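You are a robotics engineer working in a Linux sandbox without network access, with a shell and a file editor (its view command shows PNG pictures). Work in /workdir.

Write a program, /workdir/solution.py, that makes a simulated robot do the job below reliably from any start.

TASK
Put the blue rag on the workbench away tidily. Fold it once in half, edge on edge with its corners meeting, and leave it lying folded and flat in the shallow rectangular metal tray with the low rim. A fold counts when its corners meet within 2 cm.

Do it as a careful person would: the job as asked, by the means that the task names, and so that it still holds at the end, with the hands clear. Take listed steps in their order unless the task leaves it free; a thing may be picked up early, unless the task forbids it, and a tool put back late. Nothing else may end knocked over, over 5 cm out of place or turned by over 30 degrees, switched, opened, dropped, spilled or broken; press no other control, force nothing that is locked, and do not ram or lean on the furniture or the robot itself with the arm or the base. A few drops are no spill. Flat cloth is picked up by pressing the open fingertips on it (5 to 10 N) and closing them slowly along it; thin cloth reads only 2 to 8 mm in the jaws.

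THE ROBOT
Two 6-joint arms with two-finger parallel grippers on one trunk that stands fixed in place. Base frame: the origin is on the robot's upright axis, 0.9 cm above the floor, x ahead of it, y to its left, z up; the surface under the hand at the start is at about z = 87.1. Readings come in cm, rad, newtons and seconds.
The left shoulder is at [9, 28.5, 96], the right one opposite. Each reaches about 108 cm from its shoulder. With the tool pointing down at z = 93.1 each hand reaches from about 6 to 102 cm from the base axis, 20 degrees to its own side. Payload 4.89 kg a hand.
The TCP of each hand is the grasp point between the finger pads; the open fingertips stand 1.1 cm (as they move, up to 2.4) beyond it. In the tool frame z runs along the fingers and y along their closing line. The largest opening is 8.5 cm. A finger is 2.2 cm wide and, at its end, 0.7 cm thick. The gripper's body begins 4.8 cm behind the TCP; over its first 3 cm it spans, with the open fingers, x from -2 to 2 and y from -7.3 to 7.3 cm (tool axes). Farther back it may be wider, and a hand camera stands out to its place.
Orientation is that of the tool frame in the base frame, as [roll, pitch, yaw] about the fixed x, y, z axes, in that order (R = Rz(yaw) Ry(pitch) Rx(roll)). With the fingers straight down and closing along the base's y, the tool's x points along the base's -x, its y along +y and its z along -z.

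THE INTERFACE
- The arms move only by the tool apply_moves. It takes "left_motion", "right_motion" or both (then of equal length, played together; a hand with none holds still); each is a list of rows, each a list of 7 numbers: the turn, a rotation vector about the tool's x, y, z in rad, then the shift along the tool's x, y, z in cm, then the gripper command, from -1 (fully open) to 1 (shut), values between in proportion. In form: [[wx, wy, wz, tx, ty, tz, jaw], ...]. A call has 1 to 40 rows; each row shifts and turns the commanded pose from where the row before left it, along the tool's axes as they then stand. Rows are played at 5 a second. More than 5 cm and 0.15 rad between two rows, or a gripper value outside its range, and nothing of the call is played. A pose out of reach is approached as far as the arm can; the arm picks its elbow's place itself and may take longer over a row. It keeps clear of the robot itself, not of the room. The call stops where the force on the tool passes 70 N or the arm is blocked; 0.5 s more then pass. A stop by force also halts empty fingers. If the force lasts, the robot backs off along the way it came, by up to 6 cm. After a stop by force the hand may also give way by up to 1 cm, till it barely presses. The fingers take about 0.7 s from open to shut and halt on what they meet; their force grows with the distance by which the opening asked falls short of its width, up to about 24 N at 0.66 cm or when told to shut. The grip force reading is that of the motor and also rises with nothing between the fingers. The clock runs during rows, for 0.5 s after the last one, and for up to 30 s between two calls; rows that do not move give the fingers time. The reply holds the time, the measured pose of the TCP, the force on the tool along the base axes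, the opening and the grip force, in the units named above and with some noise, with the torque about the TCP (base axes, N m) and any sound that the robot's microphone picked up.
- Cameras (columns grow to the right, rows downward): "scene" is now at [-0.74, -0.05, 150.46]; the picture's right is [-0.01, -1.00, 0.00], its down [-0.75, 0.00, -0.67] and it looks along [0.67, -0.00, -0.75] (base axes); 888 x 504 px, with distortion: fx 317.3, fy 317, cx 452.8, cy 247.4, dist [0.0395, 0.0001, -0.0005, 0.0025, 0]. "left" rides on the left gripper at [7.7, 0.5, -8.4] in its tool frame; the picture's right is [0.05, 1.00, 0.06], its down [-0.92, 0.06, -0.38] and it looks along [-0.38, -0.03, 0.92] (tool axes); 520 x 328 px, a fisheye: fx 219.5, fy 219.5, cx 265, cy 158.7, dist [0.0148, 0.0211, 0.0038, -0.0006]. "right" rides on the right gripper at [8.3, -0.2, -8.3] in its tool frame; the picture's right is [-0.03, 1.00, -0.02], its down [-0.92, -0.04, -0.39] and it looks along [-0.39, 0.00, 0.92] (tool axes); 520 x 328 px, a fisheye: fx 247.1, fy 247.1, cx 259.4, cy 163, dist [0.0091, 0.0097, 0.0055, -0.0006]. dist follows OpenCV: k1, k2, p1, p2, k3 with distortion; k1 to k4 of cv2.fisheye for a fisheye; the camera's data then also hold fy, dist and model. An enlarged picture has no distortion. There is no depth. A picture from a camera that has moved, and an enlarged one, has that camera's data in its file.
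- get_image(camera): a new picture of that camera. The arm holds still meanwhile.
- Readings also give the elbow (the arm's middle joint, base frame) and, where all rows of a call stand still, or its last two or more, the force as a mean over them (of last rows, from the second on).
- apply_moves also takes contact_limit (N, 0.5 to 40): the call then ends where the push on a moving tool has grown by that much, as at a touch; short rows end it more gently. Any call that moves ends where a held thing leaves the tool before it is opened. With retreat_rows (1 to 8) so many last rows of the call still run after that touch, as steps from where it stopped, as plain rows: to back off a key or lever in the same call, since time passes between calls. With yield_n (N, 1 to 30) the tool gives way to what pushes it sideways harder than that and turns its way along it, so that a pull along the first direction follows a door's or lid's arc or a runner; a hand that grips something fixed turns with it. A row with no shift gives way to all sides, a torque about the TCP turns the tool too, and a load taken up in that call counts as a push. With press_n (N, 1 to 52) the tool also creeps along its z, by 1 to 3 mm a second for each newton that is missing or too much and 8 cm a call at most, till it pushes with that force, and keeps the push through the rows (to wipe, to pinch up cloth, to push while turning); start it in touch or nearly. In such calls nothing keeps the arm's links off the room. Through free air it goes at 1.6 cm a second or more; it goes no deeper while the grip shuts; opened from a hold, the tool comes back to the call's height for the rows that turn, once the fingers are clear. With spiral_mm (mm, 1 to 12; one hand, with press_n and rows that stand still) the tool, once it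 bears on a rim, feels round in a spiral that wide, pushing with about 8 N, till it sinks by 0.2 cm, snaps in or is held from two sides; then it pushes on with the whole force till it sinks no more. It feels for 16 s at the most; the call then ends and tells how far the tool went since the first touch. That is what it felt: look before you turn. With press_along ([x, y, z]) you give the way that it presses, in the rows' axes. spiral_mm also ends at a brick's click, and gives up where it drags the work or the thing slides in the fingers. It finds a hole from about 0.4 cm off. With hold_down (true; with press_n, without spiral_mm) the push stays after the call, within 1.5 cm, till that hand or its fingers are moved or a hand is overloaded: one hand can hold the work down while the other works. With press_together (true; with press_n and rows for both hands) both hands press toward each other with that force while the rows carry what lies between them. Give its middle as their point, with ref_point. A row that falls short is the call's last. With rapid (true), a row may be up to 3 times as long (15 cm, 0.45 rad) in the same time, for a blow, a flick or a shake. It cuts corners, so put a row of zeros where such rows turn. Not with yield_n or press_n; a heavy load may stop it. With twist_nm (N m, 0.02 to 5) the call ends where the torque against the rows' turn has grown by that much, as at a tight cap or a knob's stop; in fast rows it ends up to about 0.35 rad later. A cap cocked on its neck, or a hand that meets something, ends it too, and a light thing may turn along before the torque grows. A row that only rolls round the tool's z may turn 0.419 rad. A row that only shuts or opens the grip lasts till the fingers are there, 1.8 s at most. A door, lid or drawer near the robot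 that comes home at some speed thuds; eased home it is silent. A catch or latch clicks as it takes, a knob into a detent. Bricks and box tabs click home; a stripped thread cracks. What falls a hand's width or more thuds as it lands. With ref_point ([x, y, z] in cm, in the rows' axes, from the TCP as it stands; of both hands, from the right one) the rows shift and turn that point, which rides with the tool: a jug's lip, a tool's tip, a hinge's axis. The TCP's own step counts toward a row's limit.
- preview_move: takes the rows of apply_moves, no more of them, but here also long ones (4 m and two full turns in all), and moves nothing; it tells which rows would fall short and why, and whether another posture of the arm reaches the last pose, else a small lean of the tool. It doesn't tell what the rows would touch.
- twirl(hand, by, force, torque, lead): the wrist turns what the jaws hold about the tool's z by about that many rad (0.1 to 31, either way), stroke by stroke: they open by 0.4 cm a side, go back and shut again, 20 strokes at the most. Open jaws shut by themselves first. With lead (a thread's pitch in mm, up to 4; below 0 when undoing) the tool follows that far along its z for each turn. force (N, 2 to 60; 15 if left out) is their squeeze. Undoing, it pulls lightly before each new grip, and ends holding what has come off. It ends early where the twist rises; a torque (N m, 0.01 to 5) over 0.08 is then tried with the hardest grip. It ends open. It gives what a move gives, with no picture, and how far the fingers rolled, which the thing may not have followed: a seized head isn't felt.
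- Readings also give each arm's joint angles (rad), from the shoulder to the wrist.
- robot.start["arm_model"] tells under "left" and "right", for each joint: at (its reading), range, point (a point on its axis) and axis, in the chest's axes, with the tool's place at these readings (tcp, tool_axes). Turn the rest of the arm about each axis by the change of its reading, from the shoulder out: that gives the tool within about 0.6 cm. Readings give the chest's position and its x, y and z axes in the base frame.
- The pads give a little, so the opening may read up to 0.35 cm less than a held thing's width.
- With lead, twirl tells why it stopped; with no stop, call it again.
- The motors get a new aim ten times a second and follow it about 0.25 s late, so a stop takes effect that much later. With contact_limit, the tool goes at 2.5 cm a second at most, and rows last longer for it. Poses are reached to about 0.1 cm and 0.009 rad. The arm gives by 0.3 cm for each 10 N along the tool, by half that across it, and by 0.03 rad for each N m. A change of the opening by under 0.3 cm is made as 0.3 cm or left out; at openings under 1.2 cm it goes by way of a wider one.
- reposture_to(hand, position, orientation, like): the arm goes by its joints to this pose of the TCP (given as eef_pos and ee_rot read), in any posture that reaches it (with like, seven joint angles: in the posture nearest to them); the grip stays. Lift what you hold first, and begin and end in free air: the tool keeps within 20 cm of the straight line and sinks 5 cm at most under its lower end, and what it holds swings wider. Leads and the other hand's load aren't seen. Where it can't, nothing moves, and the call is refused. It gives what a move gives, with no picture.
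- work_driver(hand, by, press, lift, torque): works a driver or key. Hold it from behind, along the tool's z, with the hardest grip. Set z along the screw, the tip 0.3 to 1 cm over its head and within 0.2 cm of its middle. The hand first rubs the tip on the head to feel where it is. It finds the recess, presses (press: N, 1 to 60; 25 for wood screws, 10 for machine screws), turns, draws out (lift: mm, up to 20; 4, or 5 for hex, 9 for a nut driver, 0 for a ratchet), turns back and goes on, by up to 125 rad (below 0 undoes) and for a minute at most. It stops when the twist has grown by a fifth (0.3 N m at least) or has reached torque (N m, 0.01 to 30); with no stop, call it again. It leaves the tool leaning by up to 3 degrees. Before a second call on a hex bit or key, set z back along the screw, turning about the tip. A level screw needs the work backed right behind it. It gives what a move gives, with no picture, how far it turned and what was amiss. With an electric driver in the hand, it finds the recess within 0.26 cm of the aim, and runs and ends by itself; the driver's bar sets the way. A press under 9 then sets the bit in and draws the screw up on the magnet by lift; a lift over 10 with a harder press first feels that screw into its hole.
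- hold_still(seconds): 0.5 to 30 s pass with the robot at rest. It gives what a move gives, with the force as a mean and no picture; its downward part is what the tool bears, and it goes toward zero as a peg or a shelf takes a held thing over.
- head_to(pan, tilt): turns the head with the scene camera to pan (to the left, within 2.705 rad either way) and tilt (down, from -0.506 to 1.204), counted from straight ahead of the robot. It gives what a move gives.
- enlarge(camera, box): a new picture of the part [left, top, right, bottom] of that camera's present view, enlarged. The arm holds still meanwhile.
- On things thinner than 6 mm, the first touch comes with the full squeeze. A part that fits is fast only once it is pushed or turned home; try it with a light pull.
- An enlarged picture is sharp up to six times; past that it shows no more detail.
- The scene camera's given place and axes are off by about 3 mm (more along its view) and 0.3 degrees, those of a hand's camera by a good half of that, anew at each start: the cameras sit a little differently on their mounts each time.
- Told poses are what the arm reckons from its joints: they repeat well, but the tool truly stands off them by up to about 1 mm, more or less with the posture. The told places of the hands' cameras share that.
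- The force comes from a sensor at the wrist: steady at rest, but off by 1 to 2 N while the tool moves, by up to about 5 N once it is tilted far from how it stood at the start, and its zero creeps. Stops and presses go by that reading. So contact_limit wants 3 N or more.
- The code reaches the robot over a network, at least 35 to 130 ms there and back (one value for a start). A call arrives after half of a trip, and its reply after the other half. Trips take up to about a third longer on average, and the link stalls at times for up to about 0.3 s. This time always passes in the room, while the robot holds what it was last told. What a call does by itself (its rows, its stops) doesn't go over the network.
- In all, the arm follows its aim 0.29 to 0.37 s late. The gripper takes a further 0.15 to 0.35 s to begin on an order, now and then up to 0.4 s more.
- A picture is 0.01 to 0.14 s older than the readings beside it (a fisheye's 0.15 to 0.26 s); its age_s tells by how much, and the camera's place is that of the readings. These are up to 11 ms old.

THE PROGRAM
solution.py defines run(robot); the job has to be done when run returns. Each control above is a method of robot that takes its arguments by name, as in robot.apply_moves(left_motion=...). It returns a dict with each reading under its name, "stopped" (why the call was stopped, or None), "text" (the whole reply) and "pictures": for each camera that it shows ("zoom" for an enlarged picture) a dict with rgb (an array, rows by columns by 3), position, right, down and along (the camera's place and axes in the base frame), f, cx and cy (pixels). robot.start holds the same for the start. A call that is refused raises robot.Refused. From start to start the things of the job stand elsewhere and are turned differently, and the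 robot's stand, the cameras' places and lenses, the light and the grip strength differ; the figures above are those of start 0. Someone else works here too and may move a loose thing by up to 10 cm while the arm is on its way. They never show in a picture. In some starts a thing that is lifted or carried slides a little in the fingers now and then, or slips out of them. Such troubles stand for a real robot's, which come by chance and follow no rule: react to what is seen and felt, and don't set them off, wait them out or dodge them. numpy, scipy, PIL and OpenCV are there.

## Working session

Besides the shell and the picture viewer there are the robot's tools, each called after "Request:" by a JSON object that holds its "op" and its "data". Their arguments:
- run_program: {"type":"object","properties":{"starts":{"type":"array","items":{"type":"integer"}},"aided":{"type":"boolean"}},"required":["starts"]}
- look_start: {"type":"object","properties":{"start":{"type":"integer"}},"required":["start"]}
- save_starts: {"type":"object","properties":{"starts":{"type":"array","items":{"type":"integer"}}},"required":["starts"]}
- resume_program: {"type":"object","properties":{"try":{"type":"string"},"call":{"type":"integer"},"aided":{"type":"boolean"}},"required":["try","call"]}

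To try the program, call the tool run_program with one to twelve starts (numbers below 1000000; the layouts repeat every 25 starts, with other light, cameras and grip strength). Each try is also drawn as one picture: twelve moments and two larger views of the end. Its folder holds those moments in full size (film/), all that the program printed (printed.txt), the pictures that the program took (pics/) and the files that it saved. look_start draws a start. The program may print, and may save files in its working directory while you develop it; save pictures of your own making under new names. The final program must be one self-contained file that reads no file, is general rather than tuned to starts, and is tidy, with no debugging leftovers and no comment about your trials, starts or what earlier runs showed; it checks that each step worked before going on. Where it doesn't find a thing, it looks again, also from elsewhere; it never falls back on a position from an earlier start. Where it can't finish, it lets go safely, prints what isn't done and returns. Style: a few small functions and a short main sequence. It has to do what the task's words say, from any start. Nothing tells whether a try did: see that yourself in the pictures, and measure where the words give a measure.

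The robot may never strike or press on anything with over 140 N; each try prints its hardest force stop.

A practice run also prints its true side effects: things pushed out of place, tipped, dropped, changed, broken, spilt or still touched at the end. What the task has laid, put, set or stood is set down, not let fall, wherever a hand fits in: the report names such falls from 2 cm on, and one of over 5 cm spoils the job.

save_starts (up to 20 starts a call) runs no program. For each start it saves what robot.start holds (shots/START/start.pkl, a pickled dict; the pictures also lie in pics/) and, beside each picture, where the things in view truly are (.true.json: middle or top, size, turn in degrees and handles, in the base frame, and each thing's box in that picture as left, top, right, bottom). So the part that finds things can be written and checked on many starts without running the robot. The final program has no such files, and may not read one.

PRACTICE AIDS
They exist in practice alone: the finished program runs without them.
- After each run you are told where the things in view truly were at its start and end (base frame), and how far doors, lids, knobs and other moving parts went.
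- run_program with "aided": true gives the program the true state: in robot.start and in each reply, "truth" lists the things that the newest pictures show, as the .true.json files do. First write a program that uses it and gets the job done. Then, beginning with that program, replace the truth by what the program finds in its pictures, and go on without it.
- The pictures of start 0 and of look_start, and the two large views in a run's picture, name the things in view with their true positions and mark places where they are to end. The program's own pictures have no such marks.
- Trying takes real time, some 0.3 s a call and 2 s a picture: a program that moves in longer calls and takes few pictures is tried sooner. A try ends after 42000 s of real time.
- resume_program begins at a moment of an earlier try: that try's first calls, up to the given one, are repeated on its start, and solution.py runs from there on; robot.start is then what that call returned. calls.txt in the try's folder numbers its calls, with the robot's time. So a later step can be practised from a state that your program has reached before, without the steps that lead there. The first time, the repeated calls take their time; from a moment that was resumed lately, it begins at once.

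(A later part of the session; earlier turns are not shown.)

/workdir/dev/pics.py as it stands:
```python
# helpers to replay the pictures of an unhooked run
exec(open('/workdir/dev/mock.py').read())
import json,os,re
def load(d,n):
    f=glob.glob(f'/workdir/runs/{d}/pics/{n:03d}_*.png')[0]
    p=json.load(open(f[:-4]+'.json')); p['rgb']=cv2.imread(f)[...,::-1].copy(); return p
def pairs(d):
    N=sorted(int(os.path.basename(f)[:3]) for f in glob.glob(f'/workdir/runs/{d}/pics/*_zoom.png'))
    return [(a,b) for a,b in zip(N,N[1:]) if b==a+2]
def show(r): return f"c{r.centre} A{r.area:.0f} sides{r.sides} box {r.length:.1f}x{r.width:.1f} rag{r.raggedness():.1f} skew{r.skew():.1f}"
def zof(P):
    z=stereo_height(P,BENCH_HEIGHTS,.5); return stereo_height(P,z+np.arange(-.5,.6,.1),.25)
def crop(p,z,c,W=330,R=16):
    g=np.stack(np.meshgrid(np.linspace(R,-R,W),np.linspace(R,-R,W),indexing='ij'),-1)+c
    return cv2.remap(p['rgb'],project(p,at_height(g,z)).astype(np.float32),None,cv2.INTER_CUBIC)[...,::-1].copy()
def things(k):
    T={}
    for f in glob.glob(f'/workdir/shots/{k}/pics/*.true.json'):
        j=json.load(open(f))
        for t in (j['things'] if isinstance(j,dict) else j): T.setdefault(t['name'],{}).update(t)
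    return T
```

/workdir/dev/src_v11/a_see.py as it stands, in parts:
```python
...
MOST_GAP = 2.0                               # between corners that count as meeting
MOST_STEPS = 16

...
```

Request:
{"op": "run_program", "data": {"starts": [350,353,356,358,359,361,365,374], "aided": true}}

```text
start 350: the program ran to its end; ended at 203 s after 129 calls; force stops 0; side effects: none; picture: runs/031_start350/film.png
truly, at the start (base frame, cm): blue rag middle [72.2, 10.3, 87.1], its own corners [[61.4, -3.4, 87.1], [85.2, -0.8, 87.2], [82.7, 23.2, 87.1], [58.9, 20.6, 87.2]], 100% lying open; hatch lid pan top [75.8, -22.5, 87.2], turned -3.0 degrees; rough welded bracket middle [59.8, 48.4, 87.7], turned 4.0 degrees; sander switch middle [77.8, 54.8, 91.3], turned to -0.0 degrees (shut 0.0, open 36.0); hatch lid pan middle [75.8, -22.5, 87.9], turned -3.0 degrees; rough welded bracket middle [66.5, 67.4, 87.7], turned 44.0 degrees; sanding disc middle [88.3, 56.2, 99.6], turned to 0.0 degrees (shut 0.0, open 360.0); parts scale tare button middle [89.2, 21.2, 89.0], slid to -0.0 (shut 0.0, open 0.2)
truly, at the end (base frame, cm): blue rag middle [75.5, -22.8, 87.7], its own corners [[87.8, -17.7, 88.3], [87.1, -17.4, 88.0], [63.7, -17.4, 87.5], [64.6, -16.9, 87.5]], 51% lying open; hatch lid pan top [75.8, -22.5, 87.2], turned -3.0 degrees; hatch lid pan middle [75.8, -22.5, 87.9], turned -3.0 degrees; hand brush middle [99.7, -14.1, 90.9], turned 7.0 degrees; parts bin middle [100.4, 1.1, 93.3], turned -90.0 degrees
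truly, parts that move: sander switch turns from 0 (shut) to 36 (open) degrees: -0 at the start, -0 to -0 on the way, -0 at the end; sanding disc turns from 0 (shut) to 360 (open) degrees: 0 at the start, 0 to 0 on the way, 0 at the end; parts scale tare button slides from 0 (shut) to 2 (open) mm: -0 at the start, -0 to -0 on the way, -0 at the end; right workbench drawer slides from 0 (shut) to 385 (open) mm: 0 at the start, 0 to 0 on the way, 0 at the end
Setback: slip
The rag lies folded in the tray.

start 353: the program ran to its end; ended at 284 s after 158 calls; force stops 0; side effects: none; picture: runs/031_start353/film.png
truly, at the start (base frame, cm): blue rag middle [74.3, 13.7, 89.0], its own corners [[63.7, -0.2, 89.0], [87.4, 2.9, 89.1], [84.5, 26.9, 89.0], [60.8, 23.7, 89.1]], 100% lying open; hatch lid pan top [78.0, -17.4, 89.1], turned 3.0 degrees; rough welded bracket middle [67.9, 53.4, 89.6], turned -12.0 degrees; hatch lid pan middle [78.0, -17.4, 89.8], turned 3.0 degrees; rough welded bracket middle [66.8, 67.5, 89.6], turned 13.0 degrees; sander switch middle [79.0, 58.3, 93.2], turned to -0.0 degrees (shut 0.0, open 36.0); sanding disc middle [89.4, 59.9, 101.5], turned to 0.0 degrees (shut 0.0, open 360.0)
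truly, at the end (base frame, cm): blue rag middle [77.5, -18.0, 89.7], its own corners [[89.3, -10.8, 89.4], [89.5, -12.2, 89.4], [65.8, -13.4, 89.4], [65.9, -12.7, 89.5]], 51% lying open; hatch lid pan top [78.0, -17.4, 89.1], turned 3.0 degrees; hatch lid pan middle [78.0, -17.4, 89.8], turned 3.0 degrees; hand brush middle [102.0, -7.4, 92.8], turned 9.0 degrees
truly, parts that move: sander switch turns from 0 (shut) to 36 (open) degrees: -0 at the start, -0 to -0 on the way, -0 at the end; sanding disc turns from 0 (shut) to 360 (open) degrees: 0 at the start, 0 to 0 on the way, 0 at the end; parts scale tare button slides from 0 (shut) to 2 (open) mm: -0 at the start, -0 to -0 on the way, -0 at the end; right workbench drawer slides from 0 (shut) to 385 (open) mm: 0 at the start, 0 to 0 on the way, 0 at the end
The rag lies folded in the tray.

start 356: the program ran to its end; ended at 148 s after 91 calls; force stops 0; side effects: none; picture: runs/031_start356/film.png
truly, at the start (base frame, cm): blue rag middle [79.9, -0.1, 89.0], its own corners [[67.8, -12.8, 89.0], [91.7, -12.3, 89.1], [91.5, 11.8, 89.0], [67.6, 11.4, 89.1]], 100% lying open; hatch lid pan top [76.0, -33.2, 89.1], turned -74.0 degrees; rough welded bracket middle [75.8, 39.1, 89.6], turned 35.0 degrees; hatch lid pan middle [76.0, -33.2, 89.8], turned -74.0 degrees
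truly, at the end (base frame, cm): blue rag middle [75.5, -33.8, 89.6], its own corners [[73.4, -47.6, 89.6], [73.6, -47.2, 89.5], [66.9, -24.0, 89.7], [66.7, -24.3, 89.9]], 52% lying open; hatch lid pan top [76.0, -33.2, 89.1], turned -74.0 degrees; hatch lid pan middle [76.0, -33.2, 89.8], turned -74.0 degrees; hand brush middle [104.9, -28.0, 92.8], turned 2.0 degrees
truly, parts that move: sanding disc turns from 0 (shut) to 360 (open) degrees: 0 at the start, 0 to 0 on the way, 0 at the end; sander switch turns from 0 (shut) to 36 (open) degrees: -0 at the start, -0 to -0 on the way, -0 at the end; right workbench drawer slides from 0 (shut) to 385 (open) mm: 0 at the start, 0 to 0 on the way, 0 at the end; parts scale tare button slides from 0 (shut) to 2 (open) mm: -0 at the start, -0 to -0 on the way, -0 at the end
Setback: slip
The rag lies folded in the tray.

start 358: the program ran to its end; ended at 386 s after 234 calls; force stops 0; side effects: none; picture: runs/031_start358/film.png
truly, at the start (base frame, cm): blue rag middle [78.8, 13.6, 88.1], its own corners [[68.2, -0.4, 88.1], [91.9, 2.7, 88.1], [89.0, 26.7, 88.1], [65.3, 23.7, 88.2]], 100% lying open; hatch lid pan top [83.1, -13.7, 88.2], turned 10.0 degrees; rough welded bracket middle [70.8, 51.0, 88.7], turned 75.0 degrees; hatch lid pan middle [83.1, -13.7, 88.8], turned 10.0 degrees; rough welded bracket middle [70.4, 67.2, 88.7], turned 46.0 degrees
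truly, at the end (base frame, cm): blue rag middle [82.3, -13.4, 88.9], its own corners [[69.7, -9.6, 89.7], [70.2, -10.5, 89.3], [91.9, -6.2, 88.7], [92.4, -6.7, 88.9]], 50% lying open; hatch lid pan top [83.1, -13.7, 88.2], turned 10.0 degrees; hatch lid pan middle [83.1, -13.7, 88.8], turned 10.0 degrees; hand brush middle [106.1, -3.5, 91.9], turned 8.0 degrees
truly, parts that move: parts scale tare button slides from 0 (shut) to 2 (open) mm: -0 at the start, -0 to -0 on the way, -0 at the end; sanding disc turns from 0 (shut) to 360 (open) degrees: 0 at the start, 0 to 0 on the way, 0 at the end; sander switch turns from 0 (shut) to 36 (open) degrees: -0 at the start, -0 to -0 on the way, -0 at the end; right workbench drawer slides from 0 (shut) to 385 (open) mm: 0 at the start, 0 to 0 on the way, 0 at the end
Setback: stopped in row 4 (left hand): the held thing left the tool; the commanded pose is now the measured one
Setback: stopped in row 4 (right hand): the held thing left the tool; the commanded pose is now the measured one
The rag lies folded in the tray.

start 359: the program ran to its end; ended at 333 s after 181 calls; force stops 0; side effects: none; picture: runs/031_start359/film.png
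truly, at the start (base frame, cm): blue rag middle [78.0, 1.3, 87.8], its own corners [[65.9, -11.3, 87.8], [89.8, -11.0, 87.8], [89.6, 13.2, 87.8], [65.7, 12.8, 87.8]], 100% lying open; hatch lid pan top [73.4, -28.9, 87.9], turned -79.0 degrees; rough welded bracket middle [70.4, 36.5, 88.3], turned 64.0 degrees; hatch lid pan middle [73.4, -28.9, 88.5], turned -79.0 degrees; rough welded bracket middle [79.5, 51.2, 88.3], turned -23.0 degrees; sander switch middle [87.8, 45.0, 92.0], turned to -0.0 degrees (shut 0.0, open 36.0); sanding disc middle [98.4, 45.4, 100.2], turned to 0.0 degrees (shut 0.0, open 360.0)
truly, at the end (base frame, cm): blue rag middle [73.2, -29.7, 88.4], its own corners [[70.6, -43.3, 88.2], [69.8, -42.2, 88.3], [65.5, -19.2, 88.6], [65.5, -19.9, 88.2]], 52% lying open; hatch lid pan top [73.4, -28.9, 87.9], turned -79.0 degrees; hatch lid pan middle [73.4, -28.9, 88.5], turned -79.0 degrees; hand brush middle [103.0, -24.7, 91.6], turned 2.0 degrees
truly, parts that move: sander switch turns from 0 (shut) to 36 (open) degrees: -0 at the start, -0 to -0 on the way, -0 at the end; sanding disc turns from 0 (shut) to 360 (open) degrees: 0 at the start, 0 to 0 on the way, 0 at the end; parts scale tare button slides from 0 (shut) to 2 (open) mm: -0 at the start, -0 to -0 on the way, -0 at the end; right workbench drawer slides from 0 (shut) to 385 (open) mm: 0 at the start, 0 to 0 on the way, 0 at the end
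Setback: slip
The rag lies folded in the tray.

start 361: the program ran to its end; ended at 578 s after 342 calls; force stops 0; side effects: none; picture: runs/031_start361/film.png
truly, at the start (base frame, cm): blue rag middle [77.1, -0.1, 88.1], its own corners [[64.6, -12.4, 88.1], [88.5, -12.8, 88.1], [89.1, 11.4, 88.1], [65.2, 11.8, 88.1]], 100% lying open; hatch lid pan top [74.4, -27.6, 88.2], turned 6.0 degrees; rough welded bracket middle [71.5, 41.5, 88.6], turned -2.0 degrees; sander switch middle [88.3, 43.2, 92.3], turned to -0.0 degrees (shut 0.0, open 36.0); rough welded bracket middle [78.5, 58.7, 88.6], turned -6.0 degrees; hatch lid pan middle [74.4, -27.6, 88.8], turned 6.0 degrees; sanding disc middle [98.9, 43.3, 100.5], turned to 0.0 degrees (shut 0.0, open 360.0); parts scale tare button middle [98.9, 15.9, 89.9], slid to -0.0 (shut 0.0, open 0.2)
truly, at the end (base frame, cm): blue rag middle [74.1, -27.2, 88.8], its own corners [[62.6, -22.9, 90.0], [61.9, -22.8, 89.0], [85.2, -21.0, 88.5], [84.5, -20.3, 88.8]], 50% lying open; hatch lid pan top [74.4, -27.6, 88.2], turned 6.0 degrees; hatch lid pan middle [74.4, -27.6, 88.8], turned 6.0 degrees; hand brush middle [101.7, -19.8, 91.9], turned 0.0 degrees
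truly, parts that move: sander switch turns from 0 (shut) to 36 (open) degrees: -0 at the start, -0 to -0 on the way, -0 at the end; sanding disc turns from 0 (shut) to 360 (open) degrees: 0 at the start, 0 to 0 on the way, 0 at the end; parts scale tare button slides from 0 (shut) to 2 (open) mm: -0 at the start, -0 to -0 on the way, -0 at the end; right workbench drawer slides from 0 (shut) to 385 (open) mm: 0 at the start, 0 to 0 on the way, 0 at the end
Setback: slip
The rag lies folded in the tray.

start 365: the program ran to its end; ended at 479 s after 268 calls; force stops 0; side effects: none; picture: runs/031_start365/film.png
truly, at the start (base frame, cm): blue rag middle [74.9, 5.1, 88.1], its own corners [[63.6, -8.3, 88.1], [87.4, -6.5, 88.1], [85.7, 17.6, 88.1], [61.9, 15.8, 88.2]], 100% lying open; hatch lid pan top [70.7, -27.7, 88.2], turned -163.0 degrees; hatch lid pan middle [70.7, -27.7, 88.8], turned -163.0 degrees; rough welded bracket middle [72.5, 41.4, 88.7], turned -30.0 degrees; sander switch middle [81.9, 49.3, 92.3], turned to -0.0 degrees (shut 0.0, open 36.0); rough welded bracket middle [63.6, 63.0, 88.7], turned -43.0 degrees
truly, at the end (base frame, cm): blue rag middle [71.1, -27.7, 88.9], its own corners [[81.2, -18.5, 88.6], [80.6, -19.8, 89.5], [58.7, -26.6, 89.3], [59.2, -24.8, 88.9]], 49% lying open; hatch lid pan top [70.7, -27.7, 88.2], turned -163.0 degrees; hatch lid pan middle [70.7, -27.7, 88.8], turned -163.0 degrees
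truly, parts that move: sander switch turns from 0 (shut) to 36 (open) degrees: -0 at the start, -0 to -0 on the way, -0 at the end; sanding disc turns from 0 (shut) to 360 (open) degrees: 0 at the start, 0 to 0 on the way, 0 at the end; parts scale tare button slides from 0 (shut) to 2 (open) mm: -0 at the start, -0 to -0 on the way, -0 at the end; right workbench drawer slides from 0 (shut) to 385 (open) mm: 0 at the start, 0 to 0 on the way, 0 at the end
The rag lies folded in the tray.

start 374: the program ran to its end; ended at 714 s after 413 calls; force stops 0; side effects: none; picture: runs/031_start374/film.png
truly, at the start (base frame, cm): blue rag middle [79.3, 6.0, 87.4], its own corners [[67.8, -7.2, 87.4], [91.7, -5.8, 87.5], [90.4, 18.3, 87.4], [66.6, 16.9, 87.5]], 100% lying open; hatch lid pan top [78.4, -23.2, 87.5], turned -87.0 degrees; rough welded bracket middle [75.8, 43.8, 88.0], turned -29.0 degrees; rough welded bracket middle [68.9, 58.4, 88.0], turned -13.0 degrees; sander switch middle [87.2, 50.1, 91.6], turned to -0.0 degrees (shut 0.0, open 36.0); hatch lid pan middle [78.4, -23.2, 88.2], turned -87.0 degrees; sanding disc middle [97.7, 51.0, 99.9], turned to 0.0 degrees (shut 0.0, open 360.0); parts scale tare button middle [101.4, 26.5, 89.3], slid to -0.0 (shut 0.0, open 0.2)
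truly, at the end (base frame, cm): blue rag middle [77.5, 7.1, 87.7], its own corners [[66.0, 19.3, 88.6], [88.8, 18.2, 88.3], [88.7, -4.2, 87.6], [65.6, -3.4, 88.3]], 95% lying open; hatch lid pan top [78.4, -23.2, 87.5], turned -87.0 degrees; hatch lid pan middle [78.4, -23.2, 88.2], turned -87.0 degrees; parts scale tare button middle [101.4, 26.5, 89.3], slid to -0.0 (shut 0.0, open 0.2); rough welded bracket middle [75.8, 43.8, 88.0], turned -29.0 degrees; sanding disc middle [97.7, 51.0, 99.9], turned to 0.0 degrees (shut 0.0, open 360.0); sander switch middle [87.2, 50.1, 91.6], turned to -0.0 degrees (shut 0.0, open 36.0); parts bin middle [108.3, -1.8, 93.6], turned -103.0 degrees; hand brush middle [105.5, -19.5, 91.2], turned 5.0 degrees
truly, parts that move: sander switch turns from 0 (shut) to 36 (open) degrees: -0 at the start, -0 to -0 on the way, -0 at the end; sanding disc turns from 0 (shut) to 360 (open) degrees: 0 at the start, 0 to 0 on the way, 0 at the end; parts scale tare button slides from 0 (shut) to 2 (open) mm: -0 at the start, -0 to -0 on the way, -0 at the end; right workbench drawer slides from 0 (shut) to 385 (open) mm: 0 at the start, 0 to 0 on the way, 0 at the end
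Not done: the rag is not lying folded in the tray.
```

```bash
cd /workdir; sed -i 's/^MOST_STEPS = 16/MOST_STEPS = 24/' src/a_see.py; dev/build.sh && echo built; rm -rf dev/src_v12; cp -r src dev/src_v12; wc -l solution.py; awk 'length>120' solution.py; python3 -m pyflakes solution.py 2>&1 | head; sed -n '/^class Bench/,/^def viewing_pose/p; /^def keep_spot/,/^def misfit/p; /^def corner_doubts/,/^def lay_out/p' solution.py
```

```text
built
975 solution.py
python3.13: No module named pyflakes
class Bench:
    """What has been learnt about this workbench and what was last seen on it."""
    z: float = BENCH_HEIGHTS.mean()   # height of its top
    spot: np.ndarray = None           # where the rag first lay, so there is room to work on it
    size: float = RAG_SIZE            # the rag's side
    rag_place: np.ndarray = None      # where to look for the rag first
    views: list = None                # the latest close-ups of the rag
    rag: Rag = None
    tray: Tray = None
    obstacles: np.ndarray = None
    lead: tuple = (0.0, 0.0)          # the way in which the rag was last drawn out
    grip: object = None               # the Grip by which it was last held
    doubled: bool = False             # whether it lies in two layers, as it was laid by its midline
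    stuck: bool = False               # whether the last spread left it as far from open as it was
    pinches: int = 0                  # since a step last went through, counted up to three
    spreads: int = 0                  # since the last fold
    folds: int = 0


def viewing_pose(hand, target, z, aside=0.0):
def keep_spot_off_tray(bench):
    """Shifts the free spot sideways while a rag laid there would come too near the tray's rim."""
    away = np.array([0, np.copysign(1, bench.spot[1] - bench.tray.centre[1])])
    flank = bench.size * (np.linspace(-0.6 * AHEAD, 0.4 * AHEAD, 12) - away / 2)
    while max(map(bench.tray.margin, bench.spot + flank)) > -2.5:
        bench.spot = bench.spot + away / 2


def look(arms, bench):
    if bench.spot is None:
        survey(arms, bench)
    bench.tray = look_at_tray(arms, bench)
    keep_spot_off_tray(bench)
    bench.obstacles = find_obstacles(arms.picture("right"), bench.z)
    bench.views = rag_pictures(arms, bench.rag_place, bench.z + CLOTH)
    rag = find_rag(bench.views, bench.z + CLOTH)
    bench.doubled = bench.doubled and rag.width < 0.7 * bench.size
    bench.stuck = bench.spreads > 0 and rag.area < 1.12 * bench.rag.area
    bench.rag, bench.rag_place = rag, rag.centre


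def misfit(picture, rag, z):
def corner_doubts(bench):
    """How unlike the cloth's own corners each corner of the outline is.

    Those are square, and they trail, unless the doubled rag was last drawn by both its hems.
    """
    rag, lead = bench.rag, np.negative(bench.lead) if bench.doubled and bench.spreads else bench.lead
    odd = sum(np.maximum(0, np.abs(rag.inner_angles(span) - 1.53) - 0.2) for span in (3.0, 6.0))
    leading = ((rag.outline - rag.centre) @ lead > 3) & (bench.spreads > 1 or rag.area < 0.7 * bench.size ** 2)
    return {k: 5 * (odd[k] + leading[k]) for k in rag.corners}


def edge_grips(bench):
    """Grips at two corners that may be the ends of one edge: (doubt, grip, way to the rag's body)."""
    rag, size, doubts = bench.rag, bench.size, corner_doubts(bench)
    bite = 0.3 + 0.3 * bench.pinches if bench.doubled else 1.2   # only the layer that sticks out
    for i, j in permutations(doubts, 2):
        ends = rag.outline[[i, j]]
        between = np.roll(rag.outline, -i, axis=0)[:(j - i) % len(rag.outline) + 1]
        bend = np.abs((between - ends[0]) @ unit(left_of(ends[1] - ends[0]))).max()
        doubt = doubts[i] + doubts[j] + abs(dist(*ends) - size) + max(0, bend - 1)
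        for way, tilt in ((1, 0.0), (-1, 0.35)) if 14 < dist(*ends) < size + 1.5 and bend < 7 else ():
            grip = Grip.between(*ends[::way], inset=2.9, tilt=tilt).advanced(way * (bite - tilt))
            yield doubt + 0.8 * abs(grip.yaw) + way * (1.2 if bench.spreads else -0.35), grip, way


def corner_grips(bench):
    """Grips of one hand at one corner, for a heap that no edge opens; not twice in a row."""
    outline, again = bench.rag.outline, bench.grip is not None and len(bench.grip.hands) == 1
    handicap = 20 if again or bench.rag.area > 0.57 * bench.size ** 2 else -4 if bench.stuck else 8
    bite = 1.5 + 0.3 * bench.pinches
    for (k, doubt), hand in product(corner_doubts(bench).items(), SIDE):
        inward = unit(outline.take([k - 12, k + 12], axis=0, mode="wrap").mean(axis=0) - outline[k])
        grip = Grip(outline[k] + bite * inward, heading(inward * np.sign(inward[0])), 0, hands=(hand,))
        yield doubt + handicap - 0.01 * SIDE[hand] * outline[k, 1], grip, 0


def spread(arms, bench):
    """Lifts the rag by its likeliest corners and lays it down more open."""
    for _, grip, way in sorted([*edge_grips(bench), *corner_grips(bench)], key=lambda option: option[0]):
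        if can_pinch(bench, grip):
            break
    else:
        raise Setback("no corner of the rag can be taken")
    if bench.doubled and not bench.spreads:   # hems that part at one end only are taken there alone
        depths = {hand: pose.tip[:2] @ bench.lead for hand, pose in grip.at(0).items()}
        grip.hands = tuple(hand for hand in grip.hands if depths[hand] < min(depths.values()) + 0.7)
    pinch(arms, bench, grip)
    if len(grip.hands) == 2:
        lay_out(arms, bench, grip, way)
    else:
        trail_down(arms, bench, *grip.hands)
        let_go(arms, bench)
    bench.spreads += 1


def lay_out(arms, bench, grip, way):
```

Request:
{"op": "run_program", "data": {"starts": [400013,412339,523465,634591,745617,856743,967869,178995,289121,391247,402373,513499]}}

```text
start 400013: the program ran to its end; ended at 145 s after 91 calls; force stops 0; side effects: none; picture: runs/032_start400013/film.png
truly, at the start (base frame, cm): blue rag middle [73.5, 1.1, 87.8], its own corners [[61.0, -11.1, 87.7], [73.3, 1.7, 87.9], [86.9, 10.6, 87.7], [63.1, 13.0, 87.8]], 86% lying open; hatch lid pan top [67.3, -31.5, 87.8], turned 65.0 degrees; rough welded bracket middle [67.3, 38.8, 88.3], turned -29.0 degrees; hatch lid pan middle [67.3, -31.5, 88.4], turned 65.0 degrees; rough welded bracket middle [73.0, 50.0, 88.3], turned 28.0 degrees; sander switch middle [86.2, 44.2, 91.9], turned to -0.0 degrees (shut 0.0, open 36.0)
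truly, at the end (base frame, cm): blue rag middle [66.9, -31.9, 88.2], its own corners [[56.9, -40.9, 88.5], [56.8, -40.6, 88.1], [66.9, -18.8, 88.2], [66.3, -19.3, 88.4]], 52% lying open; hatch lid pan top [67.3, -31.5, 87.8], turned 65.0 degrees; hatch lid pan middle [67.3, -31.5, 88.4], turned 65.0 degrees
truly, parts that move: sander switch turns from 0 (shut) to 36 (open) degrees: -0 at the start, -0 to -0 on the way, -0 at the end; parts scale tare button slides from 0 (shut) to 2 (open) mm: -0 at the start, -0 to -0 on the way, -0 at the end; sanding disc turns from 0 (shut) to 360 (open) degrees: 0 at the start, 0 to 0 on the way, 0 at the end; right workbench drawer slides from 0 (shut) to 385 (open) mm: 0 at the start, 0 to 0 on the way, 0 at the end
The rag lies folded in the tray.

start 412339: the program ran to its end; ended at 183 s after 109 calls; force stops 0; side effects: none; picture: runs/032_start412339/film.png
truly, at the start (base frame, cm): blue rag middle [75.0, 5.5, 87.8], its own corners [[62.9, -6.8, 87.6], [86.0, -1.2, 87.6], [84.3, 9.0, 88.0], [63.5, 17.3, 87.7]], 86% lying open; hatch lid pan top [75.5, -24.1, 87.7], turned 11.0 degrees; rough welded bracket middle [68.0, 42.7, 88.2], turned 11.0 degrees; sander switch middle [78.7, 50.7, 91.8], turned to -0.0 degrees (shut 0.0, open 36.0); rough welded bracket middle [64.3, 56.2, 88.2], turned 38.0 degrees; hatch lid pan middle [75.5, -24.1, 88.3], turned 11.0 degrees; sanding disc middle [89.2, 52.0, 100.0], turned to 0.0 degrees (shut 0.0, open 360.0); parts scale tare button middle [88.9, 24.0, 89.4], slid to -0.0 (shut 0.0, open 0.2); parts scale middle [99.1, 23.6, 88.4], turned -125.0 degrees; right workbench drawer middle [77.3, 6.1, 73.7], slid to 0.0 (shut 0.0, open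 38.5)
truly, at the end (base frame, cm): blue rag middle [75.1, -24.5, 88.2], its own corners [[85.2, -15.8, 88.0], [62.8, -21.7, 88.7], [62.7, -22.0, 88.6], [85.5, -16.7, 88.3]], 51% lying open; hatch lid pan top [75.5, -24.1, 87.7], turned 11.0 degrees; hatch lid pan middle [75.5, -24.1, 88.3], turned 11.0 degrees; hand brush middle [99.7, -16.9, 91.4], turned 7.0 degrees; parts bin middle [101.5, -0.9, 93.8], turned -94.0 degrees
truly, parts that move: sander switch turns from 0 (shut) to 36 (open) degrees: -0 at the start, -0 to -0 on the way, -0 at the end; sanding disc turns from 0 (shut) to 360 (open) degrees: 0 at the start, 0 to 0 on the way, 0 at the end; parts scale tare button slides from 0 (shut) to 2 (open) mm: -0 at the start, -0 to -0 on the way, -0 at the end; right workbench drawer slides from 0 (shut) to 385 (open) mm: 0 at the start, 0 to 0 on the way, 0 at the end
The rag lies folded in the tray.

start 523465: the program ran to its end; ended at 98 s after 65 calls; force stops 0; side effects: none; picture: runs/032_start523465/film.png
truly, at the start (base frame, cm): blue rag middle [74.9, 5.1, 88.1], its own corners [[63.6, -8.3, 88.1], [87.4, -6.5, 88.1], [85.7, 17.6, 88.1], [61.9, 15.8, 88.2]], 100% lying open; hatch lid pan top [70.7, -27.7, 88.2], turned -163.0 degrees; hatch lid pan middle [70.7, -27.7, 88.8], turned -163.0 degrees; rough welded bracket middle [72.5, 41.4, 88.7], turned -30.0 degrees; sander switch middle [81.9, 49.3, 92.3], turned to -0.0 degrees (shut 0.0, open 36.0); sanding disc middle [92.4, 50.4, 100.5], turned to 0.0 degrees (shut 0.0, open 360.0); rough welded bracket middle [63.6, 63.0, 88.7], turned -43.0 degrees; parts scale tare button middle [98.1, 15.8, 89.9], slid to -0.0 (shut 0.0, open 0.2)
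truly, at the end (base frame, cm): blue rag middle [70.9, -27.2, 88.7], its own corners [[81.7, -18.4, 88.5], [81.2, -18.4, 88.6], [57.9, -24.8, 88.6], [58.4, -24.6, 88.5]], 53% lying open; hatch lid pan top [70.7, -27.7, 88.2], turned -163.0 degrees; hatch lid pan middle [70.7, -27.7, 88.8], turned -163.0 degrees
truly, parts that move: sander switch turns from 0 (shut) to 36 (open) degrees: -0 at the start, -0 to -0 on the way, -0 at the end; sanding disc turns from 0 (shut) to 360 (open) degrees: 0 at the start, 0 to 0 on the way, 0 at the end; parts scale tare button slides from 0 (shut) to 2 (open) mm: -0 at the start, -0 to -0 on the way, -0 at the end; right workbench drawer slides from 0 (shut) to 385 (open) mm: 0 at the start, 0 to 0 on the way, 0 at the end
The rag lies folded in the tray.

start 634591: the program ran to its end; ended at 128 s after 86 calls; force stops 0; side effects: none; picture: runs/032_start634591/film.png
truly, at the start (base frame, cm): blue rag middle [71.7, 14.0, 88.5], its own corners [[62.2, -0.6, 88.4], [85.5, 4.6, 88.4], [80.2, 27.6, 88.4], [58.0, 23.1, 88.5]], 99% lying open; hatch lid pan top [65.2, -19.9, 88.5], turned 79.0 degrees; hatch lid pan middle [65.2, -19.9, 89.1], turned 79.0 degrees; rough welded bracket middle [58.1, 55.2, 89.0], turned 16.0 degrees; sander switch middle [75.0, 58.2, 92.6], turned to -0.0 degrees (shut 0.0, open 36.0); sanding disc middle [85.4, 60.2, 100.8], turned to 0.0 degrees (shut 0.0, open 360.0); rough welded bracket middle [58.8, 72.4, 89.0], turned 58.0 degrees; parts scale middle [95.1, 32.5, 89.2], turned -24.0 degrees
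truly, at the end (base frame, cm): blue rag middle [64.6, -20.7, 88.9], its own corners [[56.7, -31.8, 89.1], [57.0, -31.5, 88.9], [61.6, -8.3, 89.4], [61.1, -8.8, 89.3]], 51% lying open; hatch lid pan top [65.2, -19.9, 88.5], turned 79.0 degrees; hatch lid pan middle [65.2, -19.9, 89.1], turned 79.0 degrees
truly, parts that move: sander switch turns from 0 (shut) to 36 (open) degrees: -0 at the start, -0 to -0 on the way, -0 at the end; sanding disc turns from 0 (shut) to 360 (open) degrees: 0 at the start, 0 to 0 on the way, 0 at the end; parts scale tare button slides from 0 (shut) to 2 (open) mm: -0 at the start, -0 to -0 on the way, -0 at the end; right workbench drawer slides from 0 (shut) to 385 (open) mm: 0 at the start, 0 to 0 on the way, 0 at the end
The rag lies folded in the tray.

start 745617: the program ran to its end; ended at 154 s after 87 calls; force stops 0; side effects: none; picture: runs/032_start745617/film.png
truly, at the start (base frame, cm): blue rag middle [74.9, 0.5, 88.3], its own corners [[62.0, -11.1, 88.2], [84.5, -12.6, 88.3], [87.6, 10.9, 88.2], [63.8, 13.0, 88.3]], 100% lying open; hatch lid pan top [68.5, -26.4, 88.3], turned -95.0 degrees; hatch lid pan middle [68.5, -26.4, 88.9], turned -95.0 degrees; rough welded bracket middle [76.3, 41.5, 88.8], turned 35.0 degrees; rough welded bracket middle [70.2, 56.7, 88.8], turned -28.0 degrees; sanding disc middle [98.0, 43.6, 100.6], turned to 0.0 degrees (shut 0.0, open 360.0)
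truly, at the end (base frame, cm): blue rag middle [67.8, -26.6, 88.8], its own corners [[60.9, -38.6, 88.6], [61.5, -37.7, 88.6], [63.4, -14.6, 89.0], [62.9, -14.6, 89.2]], 52% lying open; hatch lid pan top [68.5, -26.4, 88.3], turned -95.0 degrees; hatch lid pan middle [68.5, -26.4, 88.9], turned -95.0 degrees
truly, parts that move: sanding disc turns from 0 (shut) to 360 (open) degrees: 0 at the start, 0 to 0 on the way, 0 at the end; parts scale tare button slides from 0 (shut) to 2 (open) mm: -0 at the start, -0 to -0 on the way, -0 at the end; sander switch turns from 0 (shut) to 36 (open) degrees: -0 at the start, -0 to -0 on the way, -0 at the end; right workbench drawer slides from 0 (shut) to 385 (open) mm: 0 at the start, 0 to 0 on the way, 0 at the end
The rag lies folded in the tray.

start 856743: the program ran to its end; ended at 109 s after 65 calls; force stops 0; side effects: none; picture: runs/032_start856743/film.png
truly, at the start (base frame, cm): blue rag middle [75.6, -6.5, 87.7], its own corners [[62.8, -18.5, 87.7], [86.7, -19.4, 87.7], [87.9, 4.7, 87.7], [64.0, 5.7, 87.7]], 100% lying open; hatch lid pan top [64.8, -35.0, 87.8], turned -88.0 degrees; hatch lid pan middle [64.8, -35.0, 88.4], turned -88.0 degrees; rough welded bracket middle [70.0, 38.2, 88.2], turned -10.0 degrees; sander switch middle [87.9, 36.6, 91.9], turned to -0.0 degrees (shut 0.0, open 36.0); rough welded bracket middle [73.3, 52.1, 88.2], turned 2.0 degrees; parts scale tare button middle [96.5, 2.1, 89.5], slid to -0.0 (shut 0.0, open 0.2); sanding disc middle [98.5, 36.4, 100.1], turned to 0.0 degrees (shut 0.0, open 360.0)
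truly, at the end (base frame, cm): blue rag middle [64.6, -35.3, 88.2], its own corners [[59.4, -48.3, 88.2], [59.5, -47.7, 88.1], [58.8, -23.6, 88.3], [58.2, -24.2, 88.4]], 52% lying open; hatch lid pan top [64.8, -35.0, 87.8], turned -88.0 degrees; hatch lid pan middle [64.8, -35.0, 88.4], turned -88.0 degrees
truly, parts that move: sander switch turns from 0 (shut) to 36 (open) degrees: -0 at the start, -0 to -0 on the way, -0 at the end; parts scale tare button slides from 0 (shut) to 2 (open) mm: -0 at the start, -0 to -0 on the way, -0 at the end; sanding disc turns from 0 (shut) to 360 (open) degrees: 0 at the start, 0 to 0 on the way, 0 at the end; right workbench drawer slides from 0 (shut) to 385 (open) mm: 0 at the start, 0 to 0 on the way, 0 at the end
The rag lies folded in the tray.

start 967869: the program ran to its end; ended at 152 s after 103 calls; force stops 0; side effects: none; picture: runs/032_start967869/film.png
truly, at the start (base frame, cm): blue rag middle [74.0, 7.6, 89.4], its own corners [[63.6, -6.1, 89.1], [87.2, -2.2, 89.1], [77.7, 18.8, 89.1], [62.0, 18.0, 89.1]], 91% lying open; hatch lid pan top [71.1, -22.7, 89.2], turned -88.0 degrees; rough welded bracket middle [65.5, 44.0, 89.6], turned 36.0 degrees; hatch lid pan middle [71.1, -22.7, 89.8], turned -88.0 degrees; rough welded bracket middle [64.8, 63.6, 89.6], turned -43.0 degrees; sander switch middle [82.5, 51.2, 93.3], turned to -0.0 degrees (shut 0.0, open 36.0); sanding disc middle [93.1, 52.1, 101.5], turned to 0.0 degrees (shut 0.0, open 360.0)
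truly, at the end (base frame, cm): blue rag middle [70.6, -23.3, 89.6], its own corners [[65.7, -36.0, 89.8], [65.1, -35.3, 89.5], [65.5, -11.3, 89.9], [64.7, -12.5, 89.8]], 51% lying open; hatch lid pan top [71.1, -22.7, 89.2], turned -88.0 degrees; hatch lid pan middle [71.1, -22.7, 89.8], turned -88.0 degrees; hand brush middle [100.9, -18.7, 92.9], turned 5.0 degrees
truly, parts that move: sander switch turns from 0 (shut) to 36 (open) degrees: -0 at the start, -0 to -0 on the way, -0 at the end; sanding disc turns from 0 (shut) to 360 (open) degrees: 0 at the start, 0 to 0 on the way, 0 at the end; parts scale tare button slides from 0 (shut) to 2 (open) mm: -0 at the start, -0 to -0 on the way, -0 at the end; right workbench drawer slides from 0 (shut) to 385 (open) mm: 0 at the start, 0 to 0 on the way, 0 at the end
Setback: the fingers caught no cloth
The rag lies folded in the tray.

start 178995: the program ran to its end; ended at 112 s after 66 calls; force stops 0; side effects: none; picture: runs/032_start178995/film.png
truly, at the start (base frame, cm): blue rag middle [72.8, -5.6, 88.0], its own corners [[59.7, -17.2, 88.0], [83.5, -18.8, 88.0], [85.4, 5.2, 88.0], [61.6, 6.9, 88.1]], 100% lying open; hatch lid pan top [62.8, -38.4, 88.1], turned -36.0 degrees; hatch lid pan middle [62.8, -38.4, 88.7], turned -36.0 degrees; rough welded bracket middle [68.3, 38.2, 88.6], turned 2.0 degrees; sander switch middle [86.3, 37.1, 92.2], turned to -0.0 degrees (shut 0.0, open 36.0); hand brush middle [97.9, -30.0, 91.8], turned -3.0 degrees; parts bin middle [99.0, -15.8, 94.2], turned -81.0 degrees; right workbench drawer middle [77.4, -6.6, 74.1], slid to 0.0 (shut 0.0, open 38.5)
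truly, at the end (base frame, cm): blue rag middle [62.9, -38.6, 88.5], its own corners [[76.7, -41.4, 88.4], [76.1, -40.9, 88.6], [56.3, -27.1, 88.5], [57.1, -27.2, 88.4]], 53% lying open; hatch lid pan top [62.8, -38.4, 88.1], turned -36.0 degrees; hatch lid pan middle [62.8, -38.4, 88.7], turned -36.0 degrees
truly, parts that move: sander switch turns from 0 (shut) to 36 (open) degrees: -0 at the start, -0 to -0 on the way, -0 at the end; right workbench drawer slides from 0 (shut) to 385 (open) mm: 0 at the start, 0 to 0 on the way, 0 at the end; parts scale tare button slides from 0 (shut) to 2 (open) mm: -0 at the start, -0 to -0 on the way, -0 at the end; sanding disc turns from 0 (shut) to 360 (open) degrees: 0 at the start, 0 to 0 on the way, 0 at the end
The rag lies folded in the tray.

start 289121: the program ran to its end; ended at 145 s after 91 calls; force stops 0; side effects: none; picture: runs/032_start289121/film.png
truly, at the start (base frame, cm): blue rag middle [74.8, 3.8, 87.5], its own corners [[63.7, -9.5, 87.5], [87.5, -7.6, 87.5], [85.2, 16.3, 87.5], [62.0, 14.4, 87.5]], 100% lying open; hatch lid pan top [74.7, -27.0, 87.5], turned -1.0 degrees; hatch lid pan middle [74.7, -27.0, 88.2], turned -1.0 degrees; rough welded bracket middle [71.0, 44.6, 88.0], turned 76.0 degrees; sander switch middle [82.2, 47.9, 91.6], turned to -0.0 degrees (shut 0.0, open 36.0)
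truly, at the end (base frame, cm): blue rag middle [74.8, -26.8, 88.0], its own corners [[87.9, -22.2, 87.9], [87.2, -21.9, 88.0], [63.3, -20.7, 87.9], [64.1, -20.4, 87.9]], 52% lying open; hatch lid pan top [74.7, -27.0, 87.5], turned -1.0 degrees; hatch lid pan middle [74.7, -27.0, 88.2], turned -1.0 degrees; hand brush middle [99.3, -16.9, 91.3], turned 6.0 degrees
truly, parts that move: sander switch turns from 0 (shut) to 36 (open) degrees: -0 at the start, -0 to -0 on the way, -0 at the end; parts scale tare button slides from 0 (shut) to 2 (open) mm: -0 at the start, -0 to -0 on the way, -0 at the end; sanding disc turns from 0 (shut) to 360 (open) degrees: 0 at the start, 0 to 0 on the way, 0 at the end; right workbench drawer slides from 0 (shut) to 385 (open) mm: 0 at the start, 0 to 0 on the way, 0 at the end
The rag lies folded in the tray.

start 391247: the program ran to its end; ended at 577 s after 316 calls; force stops 0; side effects: none; picture: runs/032_start391247/film.png
truly, at the start (base frame, cm): blue rag middle [72.7, -0.8, 87.9], its own corners [[62.9, -14.2, 88.2], [84.3, -12.6, 87.9], [83.7, 11.6, 87.8], [59.9, 9.7, 87.9]], 98% lying open; hatch lid pan top [71.1, -29.4, 87.9], turned -9.0 degrees; hatch lid pan middle [71.1, -29.4, 88.6], turned -9.0 degrees; rough welded bracket middle [73.1, 38.6, 88.4], turned -12.0 degrees; sander switch middle [82.2, 43.4, 92.0], turned to -0.0 degrees (shut 0.0, open 36.0)
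truly, at the end (base frame, cm): blue rag middle [70.6, -29.4, 88.8], its own corners [[82.3, -26.2, 90.1], [60.9, -22.8, 88.9], [60.6, -21.7, 89.2], [80.7, -28.7, 89.8]], 51% lying open; hatch lid pan top [71.1, -29.4, 87.9], turned -9.0 degrees; hatch lid pan middle [71.1, -29.4, 88.6], turned -9.0 degrees; hand brush middle [97.7, -20.9, 91.6], turned 2.0 degrees
truly, parts that move: sander switch turns from 0 (shut) to 36 (open) degrees: -0 at the start, -0 to -0 on the way, -0 at the end; parts scale tare button slides from 0 (shut) to 2 (open) mm: -0 at the start, -0 to -0 on the way, -0 at the end; sanding disc turns from 0 (shut) to 360 (open) degrees: 0 at the start, 0 to 0 on the way, 0 at the end; right workbench drawer slides from 0 (shut) to 385 (open) mm: 0 at the start, 0 to 0 on the way, 0 at the end
Setback: the fingers caught no cloth
The rag lies folded in the tray.

start 402373: the program ran to its end; ended at 192 s after 110 calls; force stops 0; side effects: none; picture: runs/032_start402373/film.png
truly, at the start (base frame, cm): blue rag middle [74.2, 17.1, 87.5], its own corners [[68.3, 16.6, 87.4], [87.4, 6.3, 87.4], [83.5, 30.2, 87.3], [60.1, 25.6, 87.4]], 89% lying open; hatch lid pan top [74.2, -14.0, 87.4], turned 110.0 degrees; rough welded bracket middle [58.4, 54.9, 87.9], turned 0.0 degrees; sander switch middle [77.0, 61.5, 91.5], turned to -0.0 degrees (shut 0.0, open 36.0); hatch lid pan middle [74.2, -14.0, 88.0], turned 110.0 degrees; rough welded bracket middle [58.1, 73.7, 87.9], turned 71.0 degrees; parts scale tare button middle [93.9, 24.4, 89.1], slid to -0.0 (shut 0.0, open 0.2); sanding disc middle [87.4, 63.5, 99.7], turned to 0.0 degrees (shut 0.0, open 360.0); right workbench drawer middle [78.7, 16.9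, 73.4], slid to 0.0 (shut 0.0, open 38.5)
truly, at the end (base frame, cm): blue rag middle [73.7, -14.4, 87.9], its own corners [[72.7, -27.7, 88.1], [64.3, -5.7, 87.7], [64.5, -5.4, 88.0], [72.9, -27.7, 88.3]], 52% lying open; hatch lid pan top [74.2, -14.0, 87.4], turned 110.0 degrees; hatch lid pan middle [74.2, -14.0, 88.0], turned 110.0 degrees; hand brush middle [102.9, -7.6, 91.1], turned 11.0 degrees; parts bin middle [103.8, 6.5, 93.5], turned -68.0 degrees
truly, parts that move: sander switch turns from 0 (shut) to 36 (open) degrees: -0 at the start, -0 to -0 on the way, -0 at the end; parts scale tare button slides from 0 (shut) to 2 (open) mm: -0 at the start, -0 to -0 on the way, -0 at the end; sanding disc turns from 0 (shut) to 360 (open) degrees: 0 at the start, 0 to 0 on the way, 0 at the end; right workbench drawer slides from 0 (shut) to 385 (open) mm: 0 at the start, 0 to 0 on the way, 0 at the end
The rag lies folded in the tray.

start 513499: the program ran to its end; ended at 109 s after 70 calls; force stops 0; side effects: none; picture: runs/032_start513499/film.png
truly, at the start (base frame, cm): blue rag middle [79.3, 6.0, 87.4], its own corners [[67.8, -7.2, 87.4], [91.7, -5.8, 87.5], [90.4, 18.3, 87.4], [66.6, 16.9, 87.5]], 100% lying open; hatch lid pan top [78.4, -23.2, 87.5], turned -87.0 degrees; hatch lid pan middle [78.4, -23.2, 88.2], turned -87.0 degrees; rough welded bracket middle [75.8, 43.8, 88.0], turned -29.0 degrees; rough welded bracket middle [68.9, 58.4, 88.0], turned -13.0 degrees
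truly, at the end (base frame, cm): blue rag middle [77.8, -23.5, 88.0], its own corners [[72.1, -36.5, 88.0], [72.3, -35.7, 87.8], [72.5, -11.5, 88.0], [71.4, -12.3, 88.2]], 53% lying open; hatch lid pan top [78.4, -23.2, 87.5], turned -87.0 degrees; hatch lid pan middle [78.4, -23.2, 88.2], turned -87.0 degrees; hand brush middle [105.5, -19.5, 91.2], turned 5.0 degrees
truly, parts that move: parts scale tare button slides from 0 (shut) to 2 (open) mm: -0 at the start, -0 to -0 on the way, -0 at the end; sanding disc turns from 0 (shut) to 360 (open) degrees: 0 at the start, 0 to 0 on the way, 0 at the end; sander switch turns from 0 (shut) to 36 (open) degrees: -0 at the start, -0 to -0 on the way, -0 at the end; right workbench drawer slides from 0 (shut) to 385 (open) mm: 0 at the start, 0 to 0 on the way, 0 at the end
The rag lies folded in the tray.
```

```bash
cd /workdir; N=7 W=205 python3 dev/seq2.py 032_start391247 032_start967869 032_start402373:0-2
```

```text
(no output)
```

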